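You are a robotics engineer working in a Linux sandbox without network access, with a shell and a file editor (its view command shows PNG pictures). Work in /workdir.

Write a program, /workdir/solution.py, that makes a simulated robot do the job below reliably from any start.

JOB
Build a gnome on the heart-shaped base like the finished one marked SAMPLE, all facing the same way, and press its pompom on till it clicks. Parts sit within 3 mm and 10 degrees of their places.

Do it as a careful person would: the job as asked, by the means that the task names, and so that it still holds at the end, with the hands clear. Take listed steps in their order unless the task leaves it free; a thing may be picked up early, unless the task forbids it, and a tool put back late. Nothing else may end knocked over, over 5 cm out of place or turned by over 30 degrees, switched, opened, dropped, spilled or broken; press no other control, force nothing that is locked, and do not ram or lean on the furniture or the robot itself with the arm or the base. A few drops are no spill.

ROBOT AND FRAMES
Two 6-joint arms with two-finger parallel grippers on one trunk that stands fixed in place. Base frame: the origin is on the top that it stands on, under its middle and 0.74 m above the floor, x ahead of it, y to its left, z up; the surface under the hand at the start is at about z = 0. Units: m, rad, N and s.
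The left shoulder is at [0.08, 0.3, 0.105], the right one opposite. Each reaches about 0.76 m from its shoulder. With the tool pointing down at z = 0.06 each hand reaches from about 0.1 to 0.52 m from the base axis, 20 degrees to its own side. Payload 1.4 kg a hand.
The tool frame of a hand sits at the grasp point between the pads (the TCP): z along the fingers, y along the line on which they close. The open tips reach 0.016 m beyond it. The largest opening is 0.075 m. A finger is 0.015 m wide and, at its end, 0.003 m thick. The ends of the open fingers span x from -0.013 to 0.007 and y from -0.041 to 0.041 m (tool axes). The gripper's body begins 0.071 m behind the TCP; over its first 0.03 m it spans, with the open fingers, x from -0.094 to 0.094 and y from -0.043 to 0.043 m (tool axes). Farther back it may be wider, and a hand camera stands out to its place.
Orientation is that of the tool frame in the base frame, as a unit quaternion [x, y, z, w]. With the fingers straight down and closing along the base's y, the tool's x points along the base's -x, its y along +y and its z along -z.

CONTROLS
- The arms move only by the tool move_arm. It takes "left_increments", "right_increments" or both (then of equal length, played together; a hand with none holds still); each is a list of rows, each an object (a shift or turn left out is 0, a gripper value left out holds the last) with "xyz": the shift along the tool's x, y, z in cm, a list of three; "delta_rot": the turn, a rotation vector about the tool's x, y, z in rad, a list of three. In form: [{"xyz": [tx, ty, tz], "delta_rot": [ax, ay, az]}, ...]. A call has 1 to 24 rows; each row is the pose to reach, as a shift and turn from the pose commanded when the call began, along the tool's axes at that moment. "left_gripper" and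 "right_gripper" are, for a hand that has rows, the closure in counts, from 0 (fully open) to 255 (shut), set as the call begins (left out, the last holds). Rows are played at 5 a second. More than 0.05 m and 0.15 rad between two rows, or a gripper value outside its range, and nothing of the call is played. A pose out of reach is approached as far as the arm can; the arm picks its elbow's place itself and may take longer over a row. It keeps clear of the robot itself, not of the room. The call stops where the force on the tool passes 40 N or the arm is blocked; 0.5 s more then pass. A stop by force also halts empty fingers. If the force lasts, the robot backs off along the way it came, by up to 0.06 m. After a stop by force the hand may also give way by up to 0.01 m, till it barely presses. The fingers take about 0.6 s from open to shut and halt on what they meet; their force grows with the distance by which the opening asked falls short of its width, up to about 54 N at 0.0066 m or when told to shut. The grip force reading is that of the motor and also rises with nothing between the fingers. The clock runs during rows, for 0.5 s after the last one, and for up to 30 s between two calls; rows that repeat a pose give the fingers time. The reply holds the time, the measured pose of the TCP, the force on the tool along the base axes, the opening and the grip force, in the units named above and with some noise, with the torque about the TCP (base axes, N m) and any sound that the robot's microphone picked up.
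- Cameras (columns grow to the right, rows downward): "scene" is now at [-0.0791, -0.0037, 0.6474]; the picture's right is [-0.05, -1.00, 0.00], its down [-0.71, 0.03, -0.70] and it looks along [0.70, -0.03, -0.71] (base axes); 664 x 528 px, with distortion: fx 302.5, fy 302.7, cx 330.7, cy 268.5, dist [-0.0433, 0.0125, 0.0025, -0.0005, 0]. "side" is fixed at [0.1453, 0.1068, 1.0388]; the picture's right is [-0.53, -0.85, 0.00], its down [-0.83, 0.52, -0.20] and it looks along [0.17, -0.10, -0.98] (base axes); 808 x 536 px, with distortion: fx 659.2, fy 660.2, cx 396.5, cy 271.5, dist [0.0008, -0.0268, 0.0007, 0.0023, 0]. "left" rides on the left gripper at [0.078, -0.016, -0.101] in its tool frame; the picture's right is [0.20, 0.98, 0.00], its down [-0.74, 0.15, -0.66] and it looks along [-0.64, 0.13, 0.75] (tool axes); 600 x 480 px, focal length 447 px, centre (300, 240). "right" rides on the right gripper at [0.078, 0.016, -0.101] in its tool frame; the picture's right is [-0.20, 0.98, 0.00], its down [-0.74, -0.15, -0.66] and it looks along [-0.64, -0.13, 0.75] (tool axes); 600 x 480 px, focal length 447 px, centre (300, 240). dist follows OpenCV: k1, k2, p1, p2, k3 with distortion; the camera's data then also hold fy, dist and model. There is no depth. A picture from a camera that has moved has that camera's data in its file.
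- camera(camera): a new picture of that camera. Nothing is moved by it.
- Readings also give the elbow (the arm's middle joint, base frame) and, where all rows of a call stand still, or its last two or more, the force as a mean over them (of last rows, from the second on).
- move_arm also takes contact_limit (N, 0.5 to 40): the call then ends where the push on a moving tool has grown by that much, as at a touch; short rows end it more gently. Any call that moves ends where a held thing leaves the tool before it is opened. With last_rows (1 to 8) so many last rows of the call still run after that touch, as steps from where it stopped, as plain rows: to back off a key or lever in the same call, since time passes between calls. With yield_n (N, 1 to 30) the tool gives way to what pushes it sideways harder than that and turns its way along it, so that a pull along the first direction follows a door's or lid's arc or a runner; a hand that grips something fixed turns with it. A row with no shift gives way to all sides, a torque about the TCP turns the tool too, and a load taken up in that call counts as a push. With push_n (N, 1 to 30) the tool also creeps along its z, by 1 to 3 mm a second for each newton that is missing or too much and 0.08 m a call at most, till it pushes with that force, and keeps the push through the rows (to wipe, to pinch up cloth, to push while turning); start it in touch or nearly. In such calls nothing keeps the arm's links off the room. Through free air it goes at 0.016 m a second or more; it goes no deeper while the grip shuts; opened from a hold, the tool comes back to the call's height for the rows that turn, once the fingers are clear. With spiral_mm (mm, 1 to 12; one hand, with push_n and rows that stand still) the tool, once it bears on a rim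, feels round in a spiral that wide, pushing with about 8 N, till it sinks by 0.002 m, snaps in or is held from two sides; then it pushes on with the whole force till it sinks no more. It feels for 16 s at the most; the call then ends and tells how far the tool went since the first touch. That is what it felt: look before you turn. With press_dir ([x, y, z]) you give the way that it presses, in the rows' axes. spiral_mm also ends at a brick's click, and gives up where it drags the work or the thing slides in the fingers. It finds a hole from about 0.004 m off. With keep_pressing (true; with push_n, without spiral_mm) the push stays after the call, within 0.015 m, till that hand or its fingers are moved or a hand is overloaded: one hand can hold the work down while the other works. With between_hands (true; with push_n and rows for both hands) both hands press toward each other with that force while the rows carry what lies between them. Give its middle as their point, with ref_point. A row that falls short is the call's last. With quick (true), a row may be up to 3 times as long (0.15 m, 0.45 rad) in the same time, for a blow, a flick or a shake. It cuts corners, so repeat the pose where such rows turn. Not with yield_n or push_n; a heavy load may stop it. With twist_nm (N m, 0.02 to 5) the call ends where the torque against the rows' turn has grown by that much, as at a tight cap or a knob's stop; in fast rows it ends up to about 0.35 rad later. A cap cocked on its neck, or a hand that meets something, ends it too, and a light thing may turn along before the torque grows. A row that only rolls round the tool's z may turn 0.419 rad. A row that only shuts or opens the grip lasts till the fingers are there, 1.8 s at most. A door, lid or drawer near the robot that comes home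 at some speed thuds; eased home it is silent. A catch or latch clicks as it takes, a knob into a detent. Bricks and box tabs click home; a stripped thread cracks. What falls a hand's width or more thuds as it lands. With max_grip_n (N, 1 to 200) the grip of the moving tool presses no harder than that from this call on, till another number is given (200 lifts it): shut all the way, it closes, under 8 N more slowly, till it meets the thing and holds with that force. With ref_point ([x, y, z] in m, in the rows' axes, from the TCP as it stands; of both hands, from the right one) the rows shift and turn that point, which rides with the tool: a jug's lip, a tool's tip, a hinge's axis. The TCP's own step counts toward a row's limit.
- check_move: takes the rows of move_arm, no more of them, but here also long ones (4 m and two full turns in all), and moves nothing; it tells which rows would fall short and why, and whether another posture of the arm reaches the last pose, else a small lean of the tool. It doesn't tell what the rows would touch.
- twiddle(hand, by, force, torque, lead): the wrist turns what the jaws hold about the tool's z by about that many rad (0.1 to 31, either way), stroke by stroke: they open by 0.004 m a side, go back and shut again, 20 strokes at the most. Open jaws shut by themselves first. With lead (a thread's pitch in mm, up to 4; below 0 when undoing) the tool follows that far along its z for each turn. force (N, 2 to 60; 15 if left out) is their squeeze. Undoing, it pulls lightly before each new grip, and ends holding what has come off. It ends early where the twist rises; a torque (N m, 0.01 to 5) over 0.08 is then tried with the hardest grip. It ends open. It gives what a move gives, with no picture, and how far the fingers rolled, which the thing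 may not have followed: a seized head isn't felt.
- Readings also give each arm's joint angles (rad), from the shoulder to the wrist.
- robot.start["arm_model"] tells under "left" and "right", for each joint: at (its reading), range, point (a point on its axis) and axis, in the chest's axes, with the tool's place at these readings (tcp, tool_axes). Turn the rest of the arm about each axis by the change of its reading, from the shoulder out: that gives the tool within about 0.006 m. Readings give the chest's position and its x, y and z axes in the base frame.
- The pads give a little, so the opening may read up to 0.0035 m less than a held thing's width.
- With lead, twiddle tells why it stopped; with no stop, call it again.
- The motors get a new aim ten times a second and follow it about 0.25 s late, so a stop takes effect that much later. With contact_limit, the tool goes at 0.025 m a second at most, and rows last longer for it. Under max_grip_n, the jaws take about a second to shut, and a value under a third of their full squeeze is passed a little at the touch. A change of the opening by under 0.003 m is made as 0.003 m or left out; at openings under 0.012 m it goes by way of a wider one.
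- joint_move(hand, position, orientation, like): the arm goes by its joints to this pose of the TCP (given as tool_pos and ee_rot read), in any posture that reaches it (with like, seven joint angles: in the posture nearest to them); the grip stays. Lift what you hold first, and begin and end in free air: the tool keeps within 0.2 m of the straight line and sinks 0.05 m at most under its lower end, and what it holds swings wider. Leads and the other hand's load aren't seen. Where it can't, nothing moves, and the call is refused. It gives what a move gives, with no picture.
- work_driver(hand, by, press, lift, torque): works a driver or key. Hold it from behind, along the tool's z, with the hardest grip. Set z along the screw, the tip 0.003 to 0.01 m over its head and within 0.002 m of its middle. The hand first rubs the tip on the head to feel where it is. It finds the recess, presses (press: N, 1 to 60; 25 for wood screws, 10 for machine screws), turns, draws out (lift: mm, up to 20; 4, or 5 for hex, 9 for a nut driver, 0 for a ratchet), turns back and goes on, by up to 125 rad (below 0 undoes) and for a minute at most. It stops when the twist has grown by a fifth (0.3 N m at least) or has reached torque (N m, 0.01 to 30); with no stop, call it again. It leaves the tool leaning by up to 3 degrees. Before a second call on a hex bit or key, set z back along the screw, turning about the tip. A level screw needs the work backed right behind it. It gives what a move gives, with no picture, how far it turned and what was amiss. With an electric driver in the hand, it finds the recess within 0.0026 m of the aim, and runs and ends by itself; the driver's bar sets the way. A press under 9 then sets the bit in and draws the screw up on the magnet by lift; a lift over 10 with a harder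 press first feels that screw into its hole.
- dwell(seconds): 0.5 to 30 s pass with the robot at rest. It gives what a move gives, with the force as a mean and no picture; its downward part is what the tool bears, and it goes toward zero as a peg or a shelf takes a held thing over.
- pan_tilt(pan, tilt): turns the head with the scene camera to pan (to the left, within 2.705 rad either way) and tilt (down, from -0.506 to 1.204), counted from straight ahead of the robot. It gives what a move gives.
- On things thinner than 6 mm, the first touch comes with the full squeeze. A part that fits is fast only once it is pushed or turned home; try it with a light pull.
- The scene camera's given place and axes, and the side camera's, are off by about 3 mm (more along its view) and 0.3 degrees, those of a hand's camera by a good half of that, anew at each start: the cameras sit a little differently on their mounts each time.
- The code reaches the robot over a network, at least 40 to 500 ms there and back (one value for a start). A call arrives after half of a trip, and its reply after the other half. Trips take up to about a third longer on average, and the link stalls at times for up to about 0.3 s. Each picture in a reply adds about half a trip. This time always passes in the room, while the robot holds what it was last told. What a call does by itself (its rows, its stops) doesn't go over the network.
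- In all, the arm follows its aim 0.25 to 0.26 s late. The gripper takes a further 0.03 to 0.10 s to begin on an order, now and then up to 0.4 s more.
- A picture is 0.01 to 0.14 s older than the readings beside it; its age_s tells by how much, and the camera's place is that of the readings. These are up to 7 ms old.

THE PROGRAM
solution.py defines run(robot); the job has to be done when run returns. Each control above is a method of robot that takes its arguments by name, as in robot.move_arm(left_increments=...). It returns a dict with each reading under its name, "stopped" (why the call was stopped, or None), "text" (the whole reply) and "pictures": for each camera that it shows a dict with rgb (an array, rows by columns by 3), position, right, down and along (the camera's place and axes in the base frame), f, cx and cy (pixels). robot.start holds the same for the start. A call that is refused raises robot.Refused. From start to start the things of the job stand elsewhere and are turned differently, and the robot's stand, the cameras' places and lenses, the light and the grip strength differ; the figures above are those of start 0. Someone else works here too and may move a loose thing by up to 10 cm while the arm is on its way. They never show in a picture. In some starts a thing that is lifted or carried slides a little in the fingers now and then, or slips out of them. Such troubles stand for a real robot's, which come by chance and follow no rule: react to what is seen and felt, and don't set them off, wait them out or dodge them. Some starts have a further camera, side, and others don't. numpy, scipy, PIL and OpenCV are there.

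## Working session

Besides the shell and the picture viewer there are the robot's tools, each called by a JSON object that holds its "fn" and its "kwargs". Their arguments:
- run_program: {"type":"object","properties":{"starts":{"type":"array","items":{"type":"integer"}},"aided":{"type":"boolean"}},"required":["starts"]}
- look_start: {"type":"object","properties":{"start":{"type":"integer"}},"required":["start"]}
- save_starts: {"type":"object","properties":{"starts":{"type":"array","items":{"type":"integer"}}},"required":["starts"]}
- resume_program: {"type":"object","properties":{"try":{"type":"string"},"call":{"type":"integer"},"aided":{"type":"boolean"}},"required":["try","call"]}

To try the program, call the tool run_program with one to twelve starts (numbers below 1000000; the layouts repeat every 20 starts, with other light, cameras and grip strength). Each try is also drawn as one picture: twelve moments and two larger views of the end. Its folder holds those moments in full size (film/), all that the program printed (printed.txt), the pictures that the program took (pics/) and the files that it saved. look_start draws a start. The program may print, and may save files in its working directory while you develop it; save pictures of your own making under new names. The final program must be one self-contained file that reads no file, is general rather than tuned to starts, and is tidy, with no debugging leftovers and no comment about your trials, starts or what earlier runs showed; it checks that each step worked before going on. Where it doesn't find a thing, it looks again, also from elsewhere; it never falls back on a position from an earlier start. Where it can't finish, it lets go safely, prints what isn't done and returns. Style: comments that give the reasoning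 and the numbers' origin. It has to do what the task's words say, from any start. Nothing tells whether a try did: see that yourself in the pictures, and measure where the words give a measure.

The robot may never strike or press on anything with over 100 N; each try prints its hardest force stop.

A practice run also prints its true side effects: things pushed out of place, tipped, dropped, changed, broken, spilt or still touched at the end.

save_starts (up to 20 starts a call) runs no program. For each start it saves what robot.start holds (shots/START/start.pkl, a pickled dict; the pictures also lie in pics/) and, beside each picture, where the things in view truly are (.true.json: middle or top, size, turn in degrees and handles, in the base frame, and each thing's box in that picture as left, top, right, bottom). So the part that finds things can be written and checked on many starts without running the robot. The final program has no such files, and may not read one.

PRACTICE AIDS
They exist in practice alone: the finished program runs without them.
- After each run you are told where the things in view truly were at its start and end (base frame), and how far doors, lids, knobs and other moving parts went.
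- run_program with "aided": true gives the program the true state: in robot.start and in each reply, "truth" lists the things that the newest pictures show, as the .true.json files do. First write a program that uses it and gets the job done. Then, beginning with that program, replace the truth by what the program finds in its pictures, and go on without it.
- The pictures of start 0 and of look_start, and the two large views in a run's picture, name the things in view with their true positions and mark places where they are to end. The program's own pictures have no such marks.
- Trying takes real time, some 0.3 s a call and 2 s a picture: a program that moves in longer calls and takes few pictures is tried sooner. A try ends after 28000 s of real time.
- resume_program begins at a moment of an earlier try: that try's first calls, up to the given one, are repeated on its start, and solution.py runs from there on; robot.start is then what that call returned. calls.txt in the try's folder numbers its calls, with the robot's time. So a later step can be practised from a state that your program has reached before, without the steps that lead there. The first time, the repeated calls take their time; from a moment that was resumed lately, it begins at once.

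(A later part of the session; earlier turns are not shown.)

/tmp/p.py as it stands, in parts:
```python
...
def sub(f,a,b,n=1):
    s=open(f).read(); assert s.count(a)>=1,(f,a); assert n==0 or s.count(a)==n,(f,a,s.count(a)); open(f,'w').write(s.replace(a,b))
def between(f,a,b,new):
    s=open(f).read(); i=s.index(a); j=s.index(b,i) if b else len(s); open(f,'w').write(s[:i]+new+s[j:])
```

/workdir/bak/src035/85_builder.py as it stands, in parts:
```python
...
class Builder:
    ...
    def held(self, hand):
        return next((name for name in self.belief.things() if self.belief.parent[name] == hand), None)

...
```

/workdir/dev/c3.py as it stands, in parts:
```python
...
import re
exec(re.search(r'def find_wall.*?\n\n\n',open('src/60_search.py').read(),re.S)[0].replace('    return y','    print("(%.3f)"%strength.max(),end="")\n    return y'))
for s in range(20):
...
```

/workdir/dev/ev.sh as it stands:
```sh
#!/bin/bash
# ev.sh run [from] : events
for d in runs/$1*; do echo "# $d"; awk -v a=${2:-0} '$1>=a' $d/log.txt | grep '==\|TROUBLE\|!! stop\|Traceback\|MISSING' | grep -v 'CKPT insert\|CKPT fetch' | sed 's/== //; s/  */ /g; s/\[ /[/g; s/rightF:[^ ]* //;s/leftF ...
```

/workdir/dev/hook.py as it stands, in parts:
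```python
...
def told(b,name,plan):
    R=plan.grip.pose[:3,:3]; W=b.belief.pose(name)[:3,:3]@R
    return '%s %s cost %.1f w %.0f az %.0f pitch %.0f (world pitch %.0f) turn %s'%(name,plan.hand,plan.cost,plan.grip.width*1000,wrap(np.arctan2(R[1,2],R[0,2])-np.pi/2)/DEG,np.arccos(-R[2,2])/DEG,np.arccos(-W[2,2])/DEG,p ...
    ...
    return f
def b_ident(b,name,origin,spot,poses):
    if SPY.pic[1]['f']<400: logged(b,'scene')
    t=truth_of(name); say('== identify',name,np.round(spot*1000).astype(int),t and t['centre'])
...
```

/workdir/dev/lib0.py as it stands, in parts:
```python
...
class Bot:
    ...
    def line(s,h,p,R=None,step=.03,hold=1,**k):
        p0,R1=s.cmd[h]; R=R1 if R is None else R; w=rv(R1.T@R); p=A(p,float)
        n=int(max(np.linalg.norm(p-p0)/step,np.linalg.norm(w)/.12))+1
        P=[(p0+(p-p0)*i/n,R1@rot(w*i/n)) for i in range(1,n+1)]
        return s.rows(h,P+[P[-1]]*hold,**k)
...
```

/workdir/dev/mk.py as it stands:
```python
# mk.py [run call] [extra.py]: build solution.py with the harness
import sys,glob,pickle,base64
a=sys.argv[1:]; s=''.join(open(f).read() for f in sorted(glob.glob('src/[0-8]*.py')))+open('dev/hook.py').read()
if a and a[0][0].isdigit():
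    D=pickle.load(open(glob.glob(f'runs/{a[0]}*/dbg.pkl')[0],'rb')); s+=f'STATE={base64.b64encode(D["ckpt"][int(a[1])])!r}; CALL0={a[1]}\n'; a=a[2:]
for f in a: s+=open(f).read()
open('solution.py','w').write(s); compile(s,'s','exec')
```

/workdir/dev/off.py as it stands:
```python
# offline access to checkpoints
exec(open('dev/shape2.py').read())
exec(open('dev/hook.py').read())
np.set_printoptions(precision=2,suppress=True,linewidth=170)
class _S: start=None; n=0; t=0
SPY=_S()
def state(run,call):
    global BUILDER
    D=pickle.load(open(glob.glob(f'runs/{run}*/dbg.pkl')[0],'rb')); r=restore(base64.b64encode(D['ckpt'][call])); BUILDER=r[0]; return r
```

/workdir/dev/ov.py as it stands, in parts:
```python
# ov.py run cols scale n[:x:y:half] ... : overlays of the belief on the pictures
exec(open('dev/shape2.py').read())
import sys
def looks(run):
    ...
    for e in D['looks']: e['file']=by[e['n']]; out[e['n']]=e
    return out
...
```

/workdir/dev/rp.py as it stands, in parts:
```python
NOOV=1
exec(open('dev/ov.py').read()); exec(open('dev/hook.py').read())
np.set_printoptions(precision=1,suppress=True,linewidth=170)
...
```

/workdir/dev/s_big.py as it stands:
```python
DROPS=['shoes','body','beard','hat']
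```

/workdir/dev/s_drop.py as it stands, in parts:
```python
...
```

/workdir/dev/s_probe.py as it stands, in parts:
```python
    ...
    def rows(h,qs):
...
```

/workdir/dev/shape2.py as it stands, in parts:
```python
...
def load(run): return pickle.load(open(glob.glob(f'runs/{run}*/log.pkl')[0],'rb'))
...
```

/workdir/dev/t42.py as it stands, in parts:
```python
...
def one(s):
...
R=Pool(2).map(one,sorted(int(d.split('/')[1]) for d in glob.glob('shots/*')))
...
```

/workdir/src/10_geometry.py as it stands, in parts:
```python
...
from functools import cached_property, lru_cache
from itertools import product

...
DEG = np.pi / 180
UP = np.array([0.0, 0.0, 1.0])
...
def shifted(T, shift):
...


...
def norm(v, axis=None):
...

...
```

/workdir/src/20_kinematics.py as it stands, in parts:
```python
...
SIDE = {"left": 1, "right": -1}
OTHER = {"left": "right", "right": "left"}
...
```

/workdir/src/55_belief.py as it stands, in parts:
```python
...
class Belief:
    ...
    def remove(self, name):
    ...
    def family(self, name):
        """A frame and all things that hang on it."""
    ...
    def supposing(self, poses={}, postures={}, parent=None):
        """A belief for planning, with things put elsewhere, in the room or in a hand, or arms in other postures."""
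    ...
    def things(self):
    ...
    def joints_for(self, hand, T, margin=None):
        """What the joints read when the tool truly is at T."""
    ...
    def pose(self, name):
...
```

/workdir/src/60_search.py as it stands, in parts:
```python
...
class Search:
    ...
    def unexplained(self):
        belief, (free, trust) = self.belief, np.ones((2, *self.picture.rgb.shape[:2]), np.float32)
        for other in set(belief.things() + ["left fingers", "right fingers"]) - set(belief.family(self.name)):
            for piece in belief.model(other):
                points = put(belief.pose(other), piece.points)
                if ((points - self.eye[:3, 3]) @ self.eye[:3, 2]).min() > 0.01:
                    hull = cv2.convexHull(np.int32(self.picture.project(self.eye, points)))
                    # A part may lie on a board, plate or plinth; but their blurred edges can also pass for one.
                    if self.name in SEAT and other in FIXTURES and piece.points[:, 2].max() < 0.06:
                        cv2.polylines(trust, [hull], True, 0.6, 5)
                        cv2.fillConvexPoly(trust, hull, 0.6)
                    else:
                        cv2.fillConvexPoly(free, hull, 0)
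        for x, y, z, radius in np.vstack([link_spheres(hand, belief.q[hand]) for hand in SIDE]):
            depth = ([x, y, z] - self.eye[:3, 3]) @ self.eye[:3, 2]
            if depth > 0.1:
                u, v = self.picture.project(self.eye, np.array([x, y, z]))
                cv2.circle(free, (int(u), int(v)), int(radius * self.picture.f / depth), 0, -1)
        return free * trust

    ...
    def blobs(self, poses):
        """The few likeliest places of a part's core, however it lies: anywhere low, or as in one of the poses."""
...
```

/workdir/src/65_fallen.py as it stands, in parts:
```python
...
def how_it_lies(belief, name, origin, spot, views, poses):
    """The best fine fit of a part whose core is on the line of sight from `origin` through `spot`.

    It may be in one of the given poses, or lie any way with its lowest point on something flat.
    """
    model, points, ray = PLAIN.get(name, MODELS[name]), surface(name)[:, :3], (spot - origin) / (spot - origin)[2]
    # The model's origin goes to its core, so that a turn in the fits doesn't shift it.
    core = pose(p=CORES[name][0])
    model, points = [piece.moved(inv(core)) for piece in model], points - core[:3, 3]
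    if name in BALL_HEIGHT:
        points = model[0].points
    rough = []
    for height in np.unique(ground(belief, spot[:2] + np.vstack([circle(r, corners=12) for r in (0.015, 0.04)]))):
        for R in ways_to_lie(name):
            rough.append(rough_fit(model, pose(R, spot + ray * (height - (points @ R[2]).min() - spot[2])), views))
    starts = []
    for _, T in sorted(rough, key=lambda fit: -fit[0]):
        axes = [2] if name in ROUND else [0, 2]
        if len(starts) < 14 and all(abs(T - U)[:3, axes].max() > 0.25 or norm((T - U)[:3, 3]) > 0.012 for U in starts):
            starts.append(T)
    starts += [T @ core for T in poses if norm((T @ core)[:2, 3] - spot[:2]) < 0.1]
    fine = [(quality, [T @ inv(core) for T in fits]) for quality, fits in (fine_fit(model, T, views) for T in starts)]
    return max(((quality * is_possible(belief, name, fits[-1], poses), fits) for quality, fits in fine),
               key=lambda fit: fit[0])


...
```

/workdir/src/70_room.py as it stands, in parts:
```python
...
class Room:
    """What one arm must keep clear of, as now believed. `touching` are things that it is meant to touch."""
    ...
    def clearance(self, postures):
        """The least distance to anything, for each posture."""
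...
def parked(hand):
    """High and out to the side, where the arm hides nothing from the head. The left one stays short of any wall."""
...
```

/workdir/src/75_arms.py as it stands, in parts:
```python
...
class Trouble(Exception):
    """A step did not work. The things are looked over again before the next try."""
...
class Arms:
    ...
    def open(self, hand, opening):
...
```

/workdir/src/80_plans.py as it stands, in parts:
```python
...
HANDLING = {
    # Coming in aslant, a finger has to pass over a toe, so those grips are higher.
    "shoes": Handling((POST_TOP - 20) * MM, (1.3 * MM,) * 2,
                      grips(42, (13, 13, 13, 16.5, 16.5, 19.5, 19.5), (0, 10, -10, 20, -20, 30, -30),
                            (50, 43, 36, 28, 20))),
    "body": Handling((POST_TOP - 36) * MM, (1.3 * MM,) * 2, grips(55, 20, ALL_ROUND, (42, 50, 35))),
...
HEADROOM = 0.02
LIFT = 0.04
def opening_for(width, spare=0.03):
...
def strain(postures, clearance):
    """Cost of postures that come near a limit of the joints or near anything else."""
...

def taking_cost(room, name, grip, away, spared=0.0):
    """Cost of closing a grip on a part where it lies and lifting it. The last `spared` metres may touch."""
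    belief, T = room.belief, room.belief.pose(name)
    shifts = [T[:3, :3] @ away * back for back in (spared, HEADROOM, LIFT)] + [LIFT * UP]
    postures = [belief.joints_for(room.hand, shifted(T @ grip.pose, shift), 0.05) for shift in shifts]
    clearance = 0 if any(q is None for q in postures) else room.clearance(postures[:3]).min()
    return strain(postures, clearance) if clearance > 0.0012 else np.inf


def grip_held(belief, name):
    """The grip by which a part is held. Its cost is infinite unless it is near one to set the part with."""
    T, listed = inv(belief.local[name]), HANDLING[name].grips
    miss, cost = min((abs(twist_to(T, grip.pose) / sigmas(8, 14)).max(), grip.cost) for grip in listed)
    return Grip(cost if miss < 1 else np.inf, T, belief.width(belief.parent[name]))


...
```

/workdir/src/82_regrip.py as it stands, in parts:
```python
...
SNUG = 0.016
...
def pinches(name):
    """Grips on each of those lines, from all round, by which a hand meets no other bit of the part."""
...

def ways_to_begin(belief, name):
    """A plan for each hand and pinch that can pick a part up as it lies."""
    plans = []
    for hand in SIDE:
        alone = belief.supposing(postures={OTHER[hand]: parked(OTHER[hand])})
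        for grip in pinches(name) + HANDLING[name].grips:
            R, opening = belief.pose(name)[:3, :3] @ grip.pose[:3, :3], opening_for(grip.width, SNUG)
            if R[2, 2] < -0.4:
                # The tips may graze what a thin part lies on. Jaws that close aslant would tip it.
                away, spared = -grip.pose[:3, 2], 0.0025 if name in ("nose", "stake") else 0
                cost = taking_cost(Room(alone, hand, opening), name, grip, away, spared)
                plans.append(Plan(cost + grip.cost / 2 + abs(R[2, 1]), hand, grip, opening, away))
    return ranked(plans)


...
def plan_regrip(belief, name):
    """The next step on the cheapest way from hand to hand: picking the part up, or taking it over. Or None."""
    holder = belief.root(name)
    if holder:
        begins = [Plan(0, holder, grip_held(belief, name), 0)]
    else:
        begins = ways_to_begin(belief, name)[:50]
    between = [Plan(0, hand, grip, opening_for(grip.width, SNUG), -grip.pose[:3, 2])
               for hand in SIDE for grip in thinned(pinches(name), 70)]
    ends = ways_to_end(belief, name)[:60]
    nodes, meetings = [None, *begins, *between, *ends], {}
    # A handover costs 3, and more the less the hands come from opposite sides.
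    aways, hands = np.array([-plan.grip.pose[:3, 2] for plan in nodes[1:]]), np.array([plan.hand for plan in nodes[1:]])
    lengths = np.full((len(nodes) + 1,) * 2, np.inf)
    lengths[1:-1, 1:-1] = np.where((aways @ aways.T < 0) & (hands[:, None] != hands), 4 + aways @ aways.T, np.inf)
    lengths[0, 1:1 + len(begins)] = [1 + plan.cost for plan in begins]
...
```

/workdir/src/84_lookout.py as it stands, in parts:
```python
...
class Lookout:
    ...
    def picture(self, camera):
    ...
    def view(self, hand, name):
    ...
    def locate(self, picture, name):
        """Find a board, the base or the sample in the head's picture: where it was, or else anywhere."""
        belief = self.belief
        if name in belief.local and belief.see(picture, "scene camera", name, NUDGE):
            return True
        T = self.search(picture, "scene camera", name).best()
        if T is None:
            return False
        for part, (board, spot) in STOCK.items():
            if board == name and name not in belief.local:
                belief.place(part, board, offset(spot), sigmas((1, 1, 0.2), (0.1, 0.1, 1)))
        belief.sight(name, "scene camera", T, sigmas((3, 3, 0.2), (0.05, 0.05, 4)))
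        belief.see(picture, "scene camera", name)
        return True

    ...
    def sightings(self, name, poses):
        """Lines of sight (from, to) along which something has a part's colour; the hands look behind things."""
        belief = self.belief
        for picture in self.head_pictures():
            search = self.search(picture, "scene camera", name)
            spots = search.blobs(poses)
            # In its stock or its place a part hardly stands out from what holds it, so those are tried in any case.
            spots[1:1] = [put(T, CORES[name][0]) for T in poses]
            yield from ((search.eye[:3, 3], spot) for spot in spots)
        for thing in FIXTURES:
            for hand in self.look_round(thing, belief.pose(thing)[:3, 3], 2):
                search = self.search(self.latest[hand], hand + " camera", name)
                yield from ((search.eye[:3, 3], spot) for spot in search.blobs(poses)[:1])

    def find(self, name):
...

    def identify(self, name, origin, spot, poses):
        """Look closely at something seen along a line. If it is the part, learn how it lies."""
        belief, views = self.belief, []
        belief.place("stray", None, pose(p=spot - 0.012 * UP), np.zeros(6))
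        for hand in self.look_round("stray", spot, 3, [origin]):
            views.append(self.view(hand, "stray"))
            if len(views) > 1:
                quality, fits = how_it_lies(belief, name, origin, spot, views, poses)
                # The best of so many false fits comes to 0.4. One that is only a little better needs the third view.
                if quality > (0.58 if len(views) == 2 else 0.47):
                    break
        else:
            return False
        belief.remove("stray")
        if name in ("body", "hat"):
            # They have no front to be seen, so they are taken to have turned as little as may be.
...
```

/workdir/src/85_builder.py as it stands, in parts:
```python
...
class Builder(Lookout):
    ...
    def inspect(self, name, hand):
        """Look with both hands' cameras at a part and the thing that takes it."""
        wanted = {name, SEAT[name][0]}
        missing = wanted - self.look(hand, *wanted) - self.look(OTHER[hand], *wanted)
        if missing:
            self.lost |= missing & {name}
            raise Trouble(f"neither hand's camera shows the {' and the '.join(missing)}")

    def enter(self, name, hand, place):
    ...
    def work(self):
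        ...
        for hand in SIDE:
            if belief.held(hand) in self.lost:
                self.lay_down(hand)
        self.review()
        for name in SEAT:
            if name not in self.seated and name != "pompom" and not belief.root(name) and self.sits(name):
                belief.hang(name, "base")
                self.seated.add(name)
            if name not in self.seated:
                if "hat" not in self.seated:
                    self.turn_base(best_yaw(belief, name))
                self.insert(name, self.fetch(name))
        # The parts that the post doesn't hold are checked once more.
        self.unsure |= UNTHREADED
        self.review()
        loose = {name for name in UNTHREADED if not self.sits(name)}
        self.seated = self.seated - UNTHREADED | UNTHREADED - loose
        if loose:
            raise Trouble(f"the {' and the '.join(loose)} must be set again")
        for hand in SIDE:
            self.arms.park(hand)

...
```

View /workdir/v/a.png

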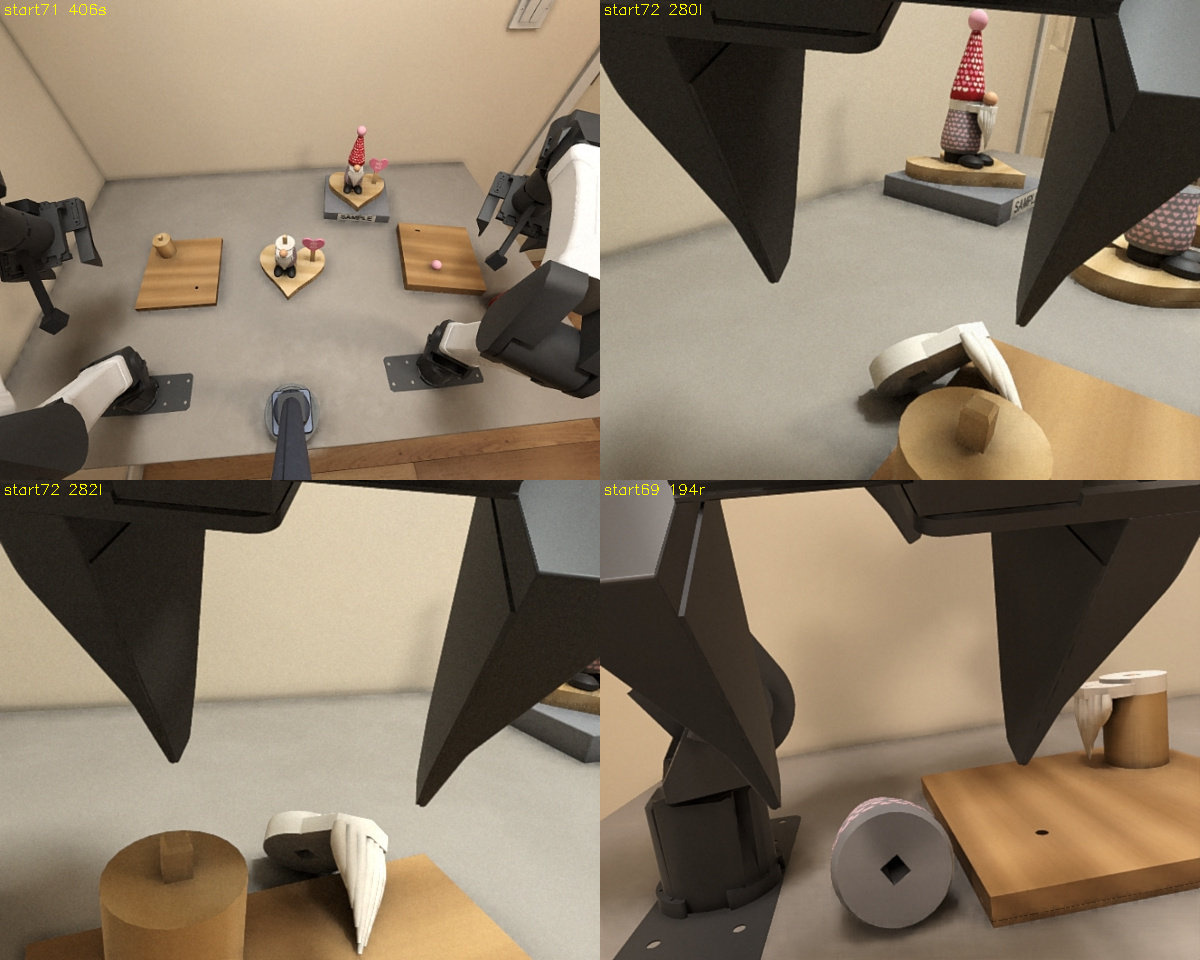

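```bash
cd /workdir && cat > dev/t64.py <<'EOF'
# why no grip
exec(open('dev/off.py').read())
import collections,sys
def why(run,name):
    D=pickle.load(open(f'runs/{run}/dbg.pkl','rb')); n=[n for n in D['ckpt'] if state(run,n)[1:3]==('fetch',name)][-2]; b=state(run,n)[0]; B=b.belief; B.barred=[]
    T=B.pose(name); print(run,n,T[:3,3],'axes x',T[:3,0],'z',T[:3,2]); return b,B
if __name__=='__main__':
  for run,name in (('050_start69','body'),('050_start72','beard')):
    b,B=why(run,name); T=B.pose(name); print(len(ways_to_begin(B,name)))
    for hand in SIDE:
        alone=B.supposing(postures={OTHER[hand]:parked(OTHER[hand])}); rows=[]; c=collections.Counter()
        for g in pinches(name)+HANDLING[name].grips:
            W=T@g.pose; R=W[:3,:3]
            if R[2,2]>-.1: continue
            room=Room(alone,hand,opening_for(g.width,SNUG)); qs=[B.joints_for(hand,shifted(W,s),.05) for s in (0*UP,-R[:,2]*.02,-R[:,2]*.04,.04*UP)]
            if any(q is None for q in qs): c[''.join('x.'[q is not None] for q in qs)]+=1; continue
            cl=room.clearance(qs[:3]); r2=Room(alone,hand,opening_for(g.width,SNUG),[name]); 
            rows.append((cl.min()*1000,'w%.0f pitch %.0f az %.0f jawz %.2f'%(g.width*1000,np.arccos(-R[2,2])/DEG,np.arctan2(R[1,2],R[0,2])/DEG,R[2,1]),cl*1000,r2.clearance(qs[:3])*1000))
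        print(hand,dict(c),len(rows))
        for r in sorted(rows,key=lambda r:-r[0])[:7]: print('  ',*r[1:])
EOF
python3 dev/t64.py
```

```text
050_start69 234 [0.15 0.22 0.03] axes x [0.86 0.12 0.49] z [-0.06  0.99 -0.14]
0
left {'xxxx': 118, '.xx.': 1, '.xxx': 19, 'x...': 6, '...x': 11, '..xx': 22, '..x.': 4, 'xx..': 3} 77
   w55 pitch 31 az -163 jawz -0.50 [-0.27  6.39 17.32] [-0.27  6.39 17.32]
   w55 pitch 25 az -159 jawz -0.14 [-8.54 -0.43 11.13] [-8.54 -0.43 11.13]
   w55 pitch 28 az 94 jawz -0.00 [-10.15  -3.27   7.50] [-10.15  -3.27   7.50]
   w55 pitch 25 az -159 jawz -0.14 [-10.24  -6.62   1.67] [-10.24  -6.62   1.67]
   w55 pitch 10 az 95 jawz -0.00 [-13.08  -6.66  -0.45] [-13.08  -6.66  -0.45]
   w55 pitch 43 az -168 jawz -0.14 [-13.42   1.26   7.60] [-13.42   1.26  10.38]
   w55 pitch 10 az -125 jawz -0.14 [-15.90 -15.36  -8.99] [-15.90 -15.36  -8.99]
right {'xxxx': 232, '...x': 1} 28
   w55 pitch 52 az 116 jawz 0.50 [-1.72  1.43 12.28] [-1.72  1.43 12.28]
   w55 pitch 67 az 103 jawz 0.50 [-1.90  1.47  7.83] [-1.90  1.47  7.83]
   w55 pitch 66 az 127 jawz 0.86 [-8.70 -6.11  0.72] [-8.70 -6.11  0.72]
   w55 pitch 46 az 94 jawz 0.00 [-9.12  5.76 18.26] [-9.12  5.76 18.26]
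   w55 pitch 73 az 110 jawz 0.86 [-14.68  -8.99  -3.30] [-14.68  -8.99  -3.30]
   w55 pitch 64 az 94 jawz 0.00 [-15.12  -6.35   2.42] [-15.12  -6.35   2.42]
   w55 pitch 52 az 72 jawz -0.49 [-16.78  -3.63   2.17] [-16.78  -3.63   2.17]
050_start72 329 [0.46 0.23 0.02] axes x [ 0.01 -0.72 -0.70] z [ 0.74 -0.46  0.48]
0
left {'xxxx': 177} 67
   w12 pitch 44 az 23 jawz -0.48 [ 0.67  0.25 -0.03] [ 5.43 13.78 24.42]
   w39 pitch 49 az 57 jawz 0.70 [-1.81  7.16 20.22] [-1.81  7.16 20.22]
   w39 pitch 58 az 38 jawz 0.70 [-2.93  4.52 15.11] [-2.93  4.52 15.11]
   w45 pitch 49 az 57 jawz 0.70 [-2.94  2.82  8.33] [-2.94  2.82  8.33]
   w39 pitch 49 az 57 jawz 0.70 [-3.25  6.20 19.27] [-3.25  6.20 19.27]
   w39 pitch 49 az 57 jawz 0.70 [-3.74  5.22 18.29] [-3.74  5.22 18.29]
   w45 pitch 49 az 57 jawz 0.70 [-3.89  0.53  7.37] [-3.89  0.53  7.37]
right {'xxxx': 195, '..x.': 1, 'xx.x': 4, 'x..x': 1} 43
   w39 pitch 49 az 57 jawz 0.70 [-1.81  7.16 20.23] [-1.81  7.16 20.23]
   w39 pitch 58 az 38 jawz 0.70 [-2.93  4.52 15.11] [-2.93  4.52 15.11]
   w45 pitch 49 az 57 jawz 0.70 [-2.93  2.82  8.33] [-2.93  2.82  8.33]
   w39 pitch 49 az 57 jawz 0.70 [-3.26  6.20 19.27] [-3.26  6.20 19.27]
   w39 pitch 49 az 57 jawz 0.70 [-3.74  5.22 18.29] [-3.74  5.22 18.29]
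   w45 pitch 49 az 57 jawz 0.70 [-3.88  0.53  7.38] [-3.88  0.53  7.38]
   w39 pitch 58 az 38 jawz 0.70 [-4.48  2.97 13.55] [-4.48  2.97 13.55]
```

```bash
cd /workdir && W=150 dev/ev.sh 050_start71 390 | grep 'identify\|lies' | cut -c1-50 | paste -sd' ' | fold -w 200; python3 - <<'EOF'
exec(open('dev/shape2.py').read())
NOOV=1; exec(open('dev/ov.py').read())
ims=[]; L=looks('050_start71'); print([ (n,L[n]['cam'][0]) for n in L if 404<n<585])
for n in (515,518,520,522,561,564,567,570,581):
        n=min(L,key=lambda k:abs(k-n)); e=L[n]; im=cv2.imread(e['file']); im=im if e['cam']=='scene' else im[::-1,::-1]
        im=cv2.resize(im,(400,320),interpolation=cv2.INTER_AREA); cv2.putText(im,str(n)+e['cam'][0],(3,14),0,.5,(0,255,255),1); ims.append(im)
cv2.imwrite('v/a.png',np.vstack([np.hstack(ims[k:k+3]) for k in (0,3,6)]))
EOF
```

```text
406 874 identify hat [370 -474 56] [0.197, -0.529, 410 886 lies q 0.25 7s 413 902 lies q 0.18 10s 413 902 identify hat [338 -9 131] [0.197, -0.529,  419 931 lies q 0.32 3s 421 938 lies q 0.10 6s 458 1
045 identify hat [448 -552 12] [0.197, -0.529 463 1064 lies q 0.23 7s 465 1076 lies q 0.23 8s 465 1076 identify hat [373 -473 56] [0.197, -0.529 470 1100 lies q 0.28 7s 472 1110 lies q 0.23 7s 472 111
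0 identify hat [339 -9 131] [0.197, -0.529, 477 1131 lies q 0.26 4s 479 1140 lies q 0.10 5s 482 1153 identify hat [220 396 12] [0.197, -0.529, 487 1169 lies q 0.21 6s 489 1178 lies q 0.18 8s 489 1178 
identify hat [356 -544 12] [0.197, -0.529 493 1199 lies q 0.40 6s 496 1214 lies q 0.34 10s 496 1214 identify hat [272 392 12] [0.197, -0.529, 501 1239 lies q 0.26 9s 503 1252 lies q 0.25 12s 507 1273 
identify hat [176 496 12] [0.197, -0.529, 512 1287 lies q 0.16 7s 515 1306 lies q 0.14 9s 515 1306 identify hat [188 -448 12] [0.197, -0.529 520 1330 lies q 0.34 10s 522 1342 lies q 0.29 13s 522 1342 
identify hat [244 564 12] [0.197, -0.529, 528 1375 lies q 0.22 8s 530 1386 lies q 0.24 10s 535 1410 identify hat [156 500 12] [0.197, -0.529, 540 1424 lies q 0.18 7s 543 1443 lies q 0.15 9s 543 1443 i
dentify hat [320 -536 12] [0.197, -0.529 547 1465 lies q 0.30 9s 550 1484 lies q 0.27 14s 550 1484 identify hat [332 568 12] [0.197, -0.529, 555 1516 lies q 0.23 6s 557 1526 lies q 0.23 10s 561 1547 i
dentify hat [252 -528 12] [0.197, -0.529 565 1559 lies q 0.39 9s 568 1578 lies q 0.23 13s 573 1606 identify hat [288 -84 12] [0.197, -0.529, 578 1623 lies q 0.50 5s 581 1638 lies q 0.58 5s
[(406, 's'), (408, 'r'), (410, 'r'), (413, 'r'), (417, 'r'), (419, 'r'), (421, 'r'), (433, 'l'), (436, 'l'), (438, 'r'), (441, 'r'), (443, 'r'), (446, 'r'), (449, 'r'), (451, 'r'), (457, 's'), (458, 's'), (460, 'r'), (463, 'r'), (465, 'r'), (467, 'r'), (470, 'r'), (472, 'r'), (475, 'r'), (477, 'r'), (479, 'r'), (482, 's'), (484, 'l'), (487, 'l'), (489, 'l'), (491, 'r'), (493, 'r'), (496, 'r'), (498, 'l'), (501, 'l'), (503, 'l'), (507, 's'), (510, 'l'), (512, 'l'), (515, 'l'), (517, 'r'), (520, 'r'), (522, 'r'), (526, 'l'), (528, 'l'), (530, 'l'), (535, 's'), (538, 'l'), (540, 'l'), (543, 'l'), (545,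 'r'), (547, 'r'), (550, 'r'), (553, 'l'), (555, 'l'), (557, 'l'), (561, 's'), (563, 'r'), (565, 'r'), (568, 'r'), (570, 'l'), (573, 'l'), (576, 'r'), (578, 'r'), (581, 'r'), (584, 'r')]
```

View /workdir/v/a.png

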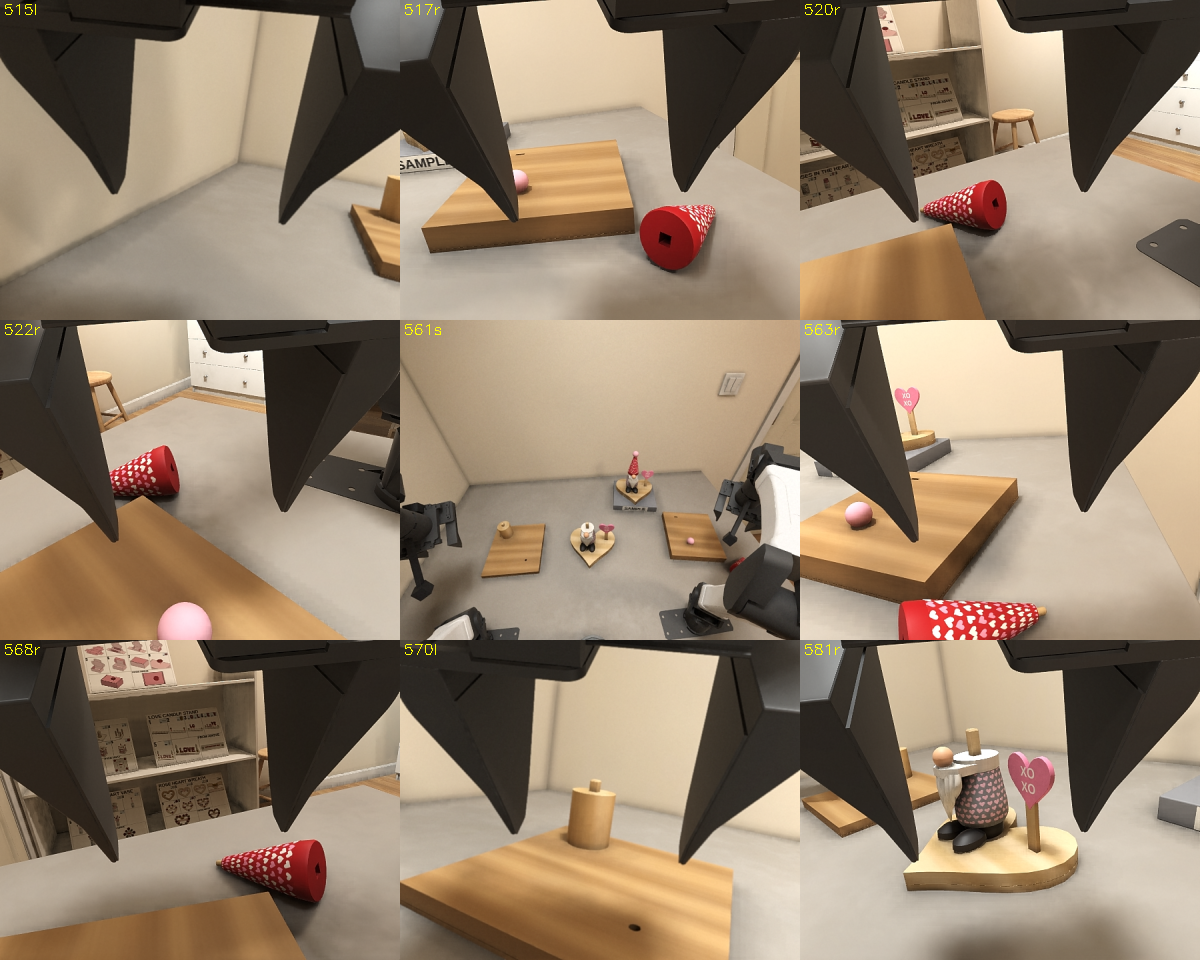

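```bash
cd /workdir && cat > /tmp/e.py <<'EOF'
exec(open('dev/p.py').read())
sub('src/10_geometry.py','from itertools import product','from itertools import combinations, product')
f='src/60_search.py'
sub(f,'''        for other in set(belief.things() + ["left fingers", "right fingers"]) - set(belief.family(self.name)):''','''        for other in {*belief.things(), "left fingers", "right fingers"} - {*belief.family(self.name), "stray"}:''')
f='src/65_fallen.py'
sub(f,"spot[:2]) < 0.1]","spot[:2]) < 0.05]")
f='src/80_plans.py'
between(f,'def taking_cost(','def grip_held','''def taking_cost(room, name, grip, away, graze=0.0):
    """Cost of closing a grip on a part where it lies and lifting it. At its aim, the hand may overlap by `graze`."""
    belief, T = room.belief, room.belief.pose(name)
    shifts = [T[:3, :3] @ away * back for back in (0, HEADROOM, LIFT)] + [LIFT * UP]
    postures = [belief.joints_for(room.hand, shifted(T @ grip.pose, shift), 0.05) for shift in shifts]
    clearance = 0 if any(q is None for q in postures) else (room.clearance(postures[:3]) + [graze, 0, 0]).min()
    return strain(postures, clearance) if clearance > 0.0012 else np.inf


''')
f='src/82_regrip.py'
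sub(f,'def ways_to_begin(belief, name):','def ways_to_begin(belief, name, graze):')
sub(f,'''                # The tips may graze what a thin part lies on. Jaws that close aslant would tip it.
                away, spared = -grip.pose[:3, 2], 0.0025 if name in ("nose", "stake") else 0
                cost = taking_cost(Room(alone, hand, opening), name, grip, away, spared)
''','''                away = -grip.pose[:3, 2]
                cost = taking_cost(Room(alone, hand, opening), name, grip, away, graze)
                # Jaws that close aslant would tip the part.
''')
sub(f,'''        begins = ways_to_begin(belief, name)[:50]
''','''        # The tips may graze what a thin part lies on, and any other if nothing else reaches it: the soft arm gives way.
        graze = 0.002 if name in ("nose", "stake") else 0
        begins = (ways_to_begin(belief, name, graze) or ways_to_begin(belief, name, graze + 0.005))[:50]
''')
f='src/84_lookout.py'
sub(f,'''                search = self.search(self.latest[hand], hand + " camera", name)
                yield from ((search.eye[:3, 3], spot) for spot in search.blobs(poses)[:1])
''','''                yield from self.glimpse(hand, name, poses)

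    def glimpse(self, hand, name, poses):
        """The best such line, if any, in a hand's latest picture."""
        search = self.search(self.latest[hand], hand + " camera", name)
        return [(search.eye[:3, 3], spot) for spot in search.blobs(poses)[:1]]
''')
sub(f,'''    def identify(self, name, origin, spot, poses):
        """Look closely at something seen along a line. If it is the part, learn how it lies."""
        belief, views = self.belief, []
''','''    def identify(self, name, origin, spot, poses, follow_up=True):
        """Look closely at something seen along a line. If it is the part, learn how it lies."""
        belief, views, glimpses = self.belief, [], []
''')
sub(f,'''            views.append(self.view(hand, "stray"))
''','''            views.append(self.view(hand, "stray"))
            glimpses += self.glimpse(hand, name, poses)
''')
sub(f,'''        else:
            return False
        belief.remove("stray")
''','''        else:
            # From afar only a bit of the part may have shown; two close views may agree on where it really is.
            agreed = [one for one, other in combinations(glimpses, 2)
                      if follow_up and norm(one[1] - other[1]) < 0.04 and norm(one[1] - spot) > 0.02]
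            return any(self.identify(name, *line, poses, False) for line in agreed[:1])
        belief.remove("stray")
''')
f='src/85_builder.py'
sub(f,'''            self.lost |= missing & {name}
''','''            self.lost |= missing & {name}
            self.unsure |= missing & self.seated
''')
sub(f,'''            if name not in self.seated:
                if "hat" not in self.seated:''','''            if name not in self.seated:
                early = {belief.held(hand) for hand in SIDE} - {None, name}
                if early:
                    self.lost |= early
                    raise Trouble(f"the {name} has to be set before the {' and the '.join(early)}")
                if "hat" not in self.seated:''')
sub('dev/hook.py','def b_ident(b,name,origin,spot,poses):','def b_ident(b,name,origin,spot,poses,*a):')
EOF
python3 /tmp/e.py && awk 'length>120{print FILENAME": "FNR": "length": "$0}' src/*.py; cat > /tmp/t.py <<'EOF'
__name__='x'; exec(open('dev/t64.py').read())
for run,name in (('050_start69','body'),('050_start72','beard')):
    b,B=why(run,name); p=plan_regrip(B,name); print(p and told(b,name,p))
EOF
python3 /tmp/t.py; python3 - <<'EOF'
exec(open('/workdir/dev/off.py').read()) if 0 else None
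import pickle
for r in ('69','71','72'): print(r,list(pickle.load(open(f'/workdir/runs/050_start{r}/dbg.pkl','rb'))['ckpt']))
EOF
cat dev/s_on.py; grep -n "" runs/050_start71/calls.txt | sed -n '400,408p' | cut -c1-100
```

```text
050_start69 234 [0.15 0.22 0.03] axes x [0.86 0.12 0.49] z [-0.06  0.99 -0.14]
body right cost 1.7 w 55 az 60 pitch 144 (world pitch 52) turn None
050_start72 329 [0.46 0.23 0.02] axes x [ 0.01 -0.72 -0.70] z [ 0.74 -0.46  0.48]
beard right cost 1.6 w 39 az 0 pitch 72 (world pitch 49) turn None
69 [17, 61, 80, 101, 115, 127, 153, 171, 186, 194, 198, 204, 208, 214, 218, 224, 228, 234, 238, 244]
71 [12, 40, 69, 81, 105, 135, 143, 155, 174, 202, 222, 241, 249, 262, 282, 306, 322, 342, 357, 377, 404, 457, 581, 595, 607, 619, 631, 643, 655, 667, 679]
72 [17, 46, 76, 84, 96, 115, 140, 171, 179, 190, 204, 222, 248, 274, 282, 285, 291, 294, 301, 304, 311, 314, 320, 323, 329, 332, 338]
def script(b,tag,name,a):
    b.build((lambda: b.insert(name,a[0])) if tag=='insert' else (lambda: None))
400:400 863.5 s move_arm
401:401 864.7 s move_arm
402:402 864.9 s camera
403:403 870.6 s move_arm
404:404 870.9 s camera
405:405 873.7 s move_arm
406:406 874.0 s camera
407:407 881.1 s move_arm
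408:408 881.4 s camera
```

```bash
cd /workdir && python3 dev/mk.py 050_start69 186
```

```text
(no output)
```

{"fn": "resume_program", "kwargs": {"try": "050_start69", "call": 186, "aided": true}}

```text
start 69: the program ran to its end; ended at 938 s after 303 calls; force stops 0; side effects: none; picture: runs/051_start69/film.png
truly, at the start (base frame, m): gnome base middle [0.305, 0.034, 0.064], turned 105.0 degrees; gnome shoe block middle [0.247, 0.355, 0.023], turned -90.0 degrees; gnome body middle [0.345, 0.265, 0.043], turned -90.0 degrees; gnome beard middle [0.345, 0.355, 0.052], turned -90.0 degrees; gnome nose middle [0.167, -0.036, 0.013], turned 61.0 degrees; gnome hat middle [0.324, -0.337, 0.075], turned -85.0 degrees; heart stake middle [0.334, -0.236, 0.054], turned -85.0 degrees; pink pompom middle [0.218, -0.271, 0.04], turned -85.0 degrees; beard board middle [0.295, 0.31, 0.041], turned -90.0 degrees; hat board middle [0.264, -0.287, 0.014], turned -85.0 degrees; sample gnome middle [0.571, -0.194, 0.121], turned -104.0 degrees
truly, at the end (base frame, m): gnome base middle [0.302, 0.03, 0.064], turned -105.0 degrees; gnome shoe block middle [0.312, 0.042, 0.028], turned -104.0 degrees; gnome body middle [0.323, 0.039, 0.064], turned 74.0 degrees; gnome beard middle [0.314, 0.042, 0.074], turned -106.0 degrees; gnome nose middle [0.291, 0.048, 0.105], turned 88.0 degrees; gnome hat middle [0.323, 0.039, 0.15], turned -104.0 degrees; heart stake middle [0.318, -0.028, 0.058], turned -105.0 degrees; pink pompom middle [0.323, 0.039, 0.2], turned -60.0 degrees; beard board middle [0.296, 0.311, 0.041], turned -90.0 degrees; hat board middle [0.264, -0.287, 0.014], turned -85.0 degrees; sample gnome middle [0.571, -0.194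, 0.121], turned -104.0 degrees
489  938 == END None
```

```bash
cd /workdir && python3 dev/mk.py 050_start72 274
```

```text
(no output)
```

{"fn": "resume_program", "kwargs": {"try": "050_start72", "call": 274, "aided": true}}

```text
start 72: the program ran to its end; ended at 1187 s after 251 calls; force stops 0; side effects: none; picture: runs/052_start72/film.png
truly, at the start (base frame, m): gnome base middle [0.341, -0.064, 0.064], turned 152.0 degrees; gnome shoe block middle [0.297, 0.305, 0.023], turned -90.0 degrees; gnome body middle [0.395, 0.215, 0.043], turned -90.0 degrees; gnome beard middle [0.395, 0.305, 0.052], turned -90.0 degrees; gnome nose middle [0.175, 0.1, 0.013], turned 146.0 degrees; gnome hat middle [0.383, -0.371, 0.075], turned -101.0 degrees; heart stake middle [0.421, -0.276, 0.054], turned -101.0 degrees; pink pompom middle [0.299, -0.278, 0.04], turned -101.0 degrees; beard board middle [0.345, 0.26, 0.041], turned -90.0 degrees; hat board middle [0.34, -0.306, 0.014], turned -101.0 degrees; sample gnome middle [0.604, -0.189, 0.121], turned -94.0 degrees
truly, at the end (base frame, m): gnome base middle [0.346, -0.065, 0.064], turned -94.0 degrees; gnome shoe block middle [0.352, -0.051, 0.028], turned -95.0 degrees; gnome body middle [0.365, -0.052, 0.064], turned 85.0 degrees; gnome beard middle [0.355, -0.051, 0.074], turned -94.0 degrees; gnome nose middle [0.332, -0.049, 0.105], turned 92.0 degrees; gnome hat middle [0.365, -0.052, 0.15], turned -92.0 degrees; heart stake middle [0.369, -0.119, 0.058], turned -94.0 degrees; pink pompom middle [0.365, -0.052, 0.2], turned -61.0 degrees; hat board middle [0.34, -0.306, 0.014], turned -101.0 degrees; beard board middle [0.343, 0.261, 0.041], turned -90.0 degrees
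525 1187 == END None
```

```bash
cd /workdir && python3 dev/mk.py 050_start71 404
```

```text
(no output)
```

{"fn": "resume_program", "kwargs": {"try": "050_start71", "call": 404, "aided": true}}

```text
start 71: the program ran to its end; ended at 1458 s after 211 calls; force stops 0; side effects: none; picture: runs/053_start71/film.png
truly, at the start (base frame, m): gnome base middle [0.319, -0.017, 0.064], turned -126.0 degrees; gnome shoe block middle [0.297, 0.305, 0.023], turned -90.0 degrees; gnome body middle [0.395, 0.215, 0.043], turned -90.0 degrees; gnome beard middle [0.395, 0.305, 0.052], turned -90.0 degrees; gnome nose middle [0.29, 0.215, 0.02], turned -90.0 degrees; gnome hat middle [0.377, -0.471, 0.075], turned -100.0 degrees; heart stake middle [0.413, -0.376, 0.054], turned -100.0 degrees; pink pompom middle [0.291, -0.379, 0.04], turned -100.0 degrees; beard board middle [0.345, 0.26, 0.041], turned -90.0 degrees; hat board middle [0.332, -0.407, 0.014], turned -100.0 degrees; sample gnome middle [0.57, -0.234, 0.121], turned -99.0 degrees
truly, at the end (base frame, m): gnome base middle [0.321, -0.019, 0.064], turned -100.0 degrees; gnome shoe block middle [0.329, -0.006, 0.028], turned -100.0 degrees; gnome body middle [0.341, -0.008, 0.064], turned -8.0 degrees; gnome beard middle [0.332, -0.007, 0.074], turned -99.0 degrees; gnome nose middle [0.308, -0.003, 0.105], turned -115.0 degrees; gnome hat middle [0.341, -0.008, 0.15], turned 170.0 degrees; heart stake middle [0.342, -0.075, 0.058], turned -99.0 degrees; pink pompom middle [0.341, -0.008, 0.2], turned -25.0 degrees; hat board middle [0.332, -0.407, 0.014], turned -100.0 degrees; beard board middle [0.345, 0.261, 0.041], turned -90.0 degrees; sample gnome middle [0.57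, -0.234, 0.121], turned -99.0 degrees
453 1061 TROUBLE the hat can't be found
615 1458 == END None
```

```bash
cd /workdir && cp -r src bak/src053 && python3 dev/mk.py dev/s_big.py dev/s_drop.py && W=150 dev/ev.sh 053_start71 | grep 'identif\|TROUBLE' | cut -c1-70
```

```text
408 876 identify hat [371 -474 56] [0.197, -0.529, 0.014]
415 912 identified False true [197 -529 14] tilt 103
415 912 identify hat [338 -9 131] [0.197, -0.529, 0.014]
423 960 identified False true [197 -529 14] tilt 103
453 1061 TROUBLE the hat can't be found
460 1080 identify hat [196 -440 12] [0.197, -0.529, 0.014]
467 1112 identify hat [196 -540 12] [0.197, -0.529, 0.014]
471 1139 identified True at [194 -531 14] tilt 103 yaw -138 true [197 
471 1139 identified True at [194 -531 14] tilt 103 yaw -138 true [197 
```

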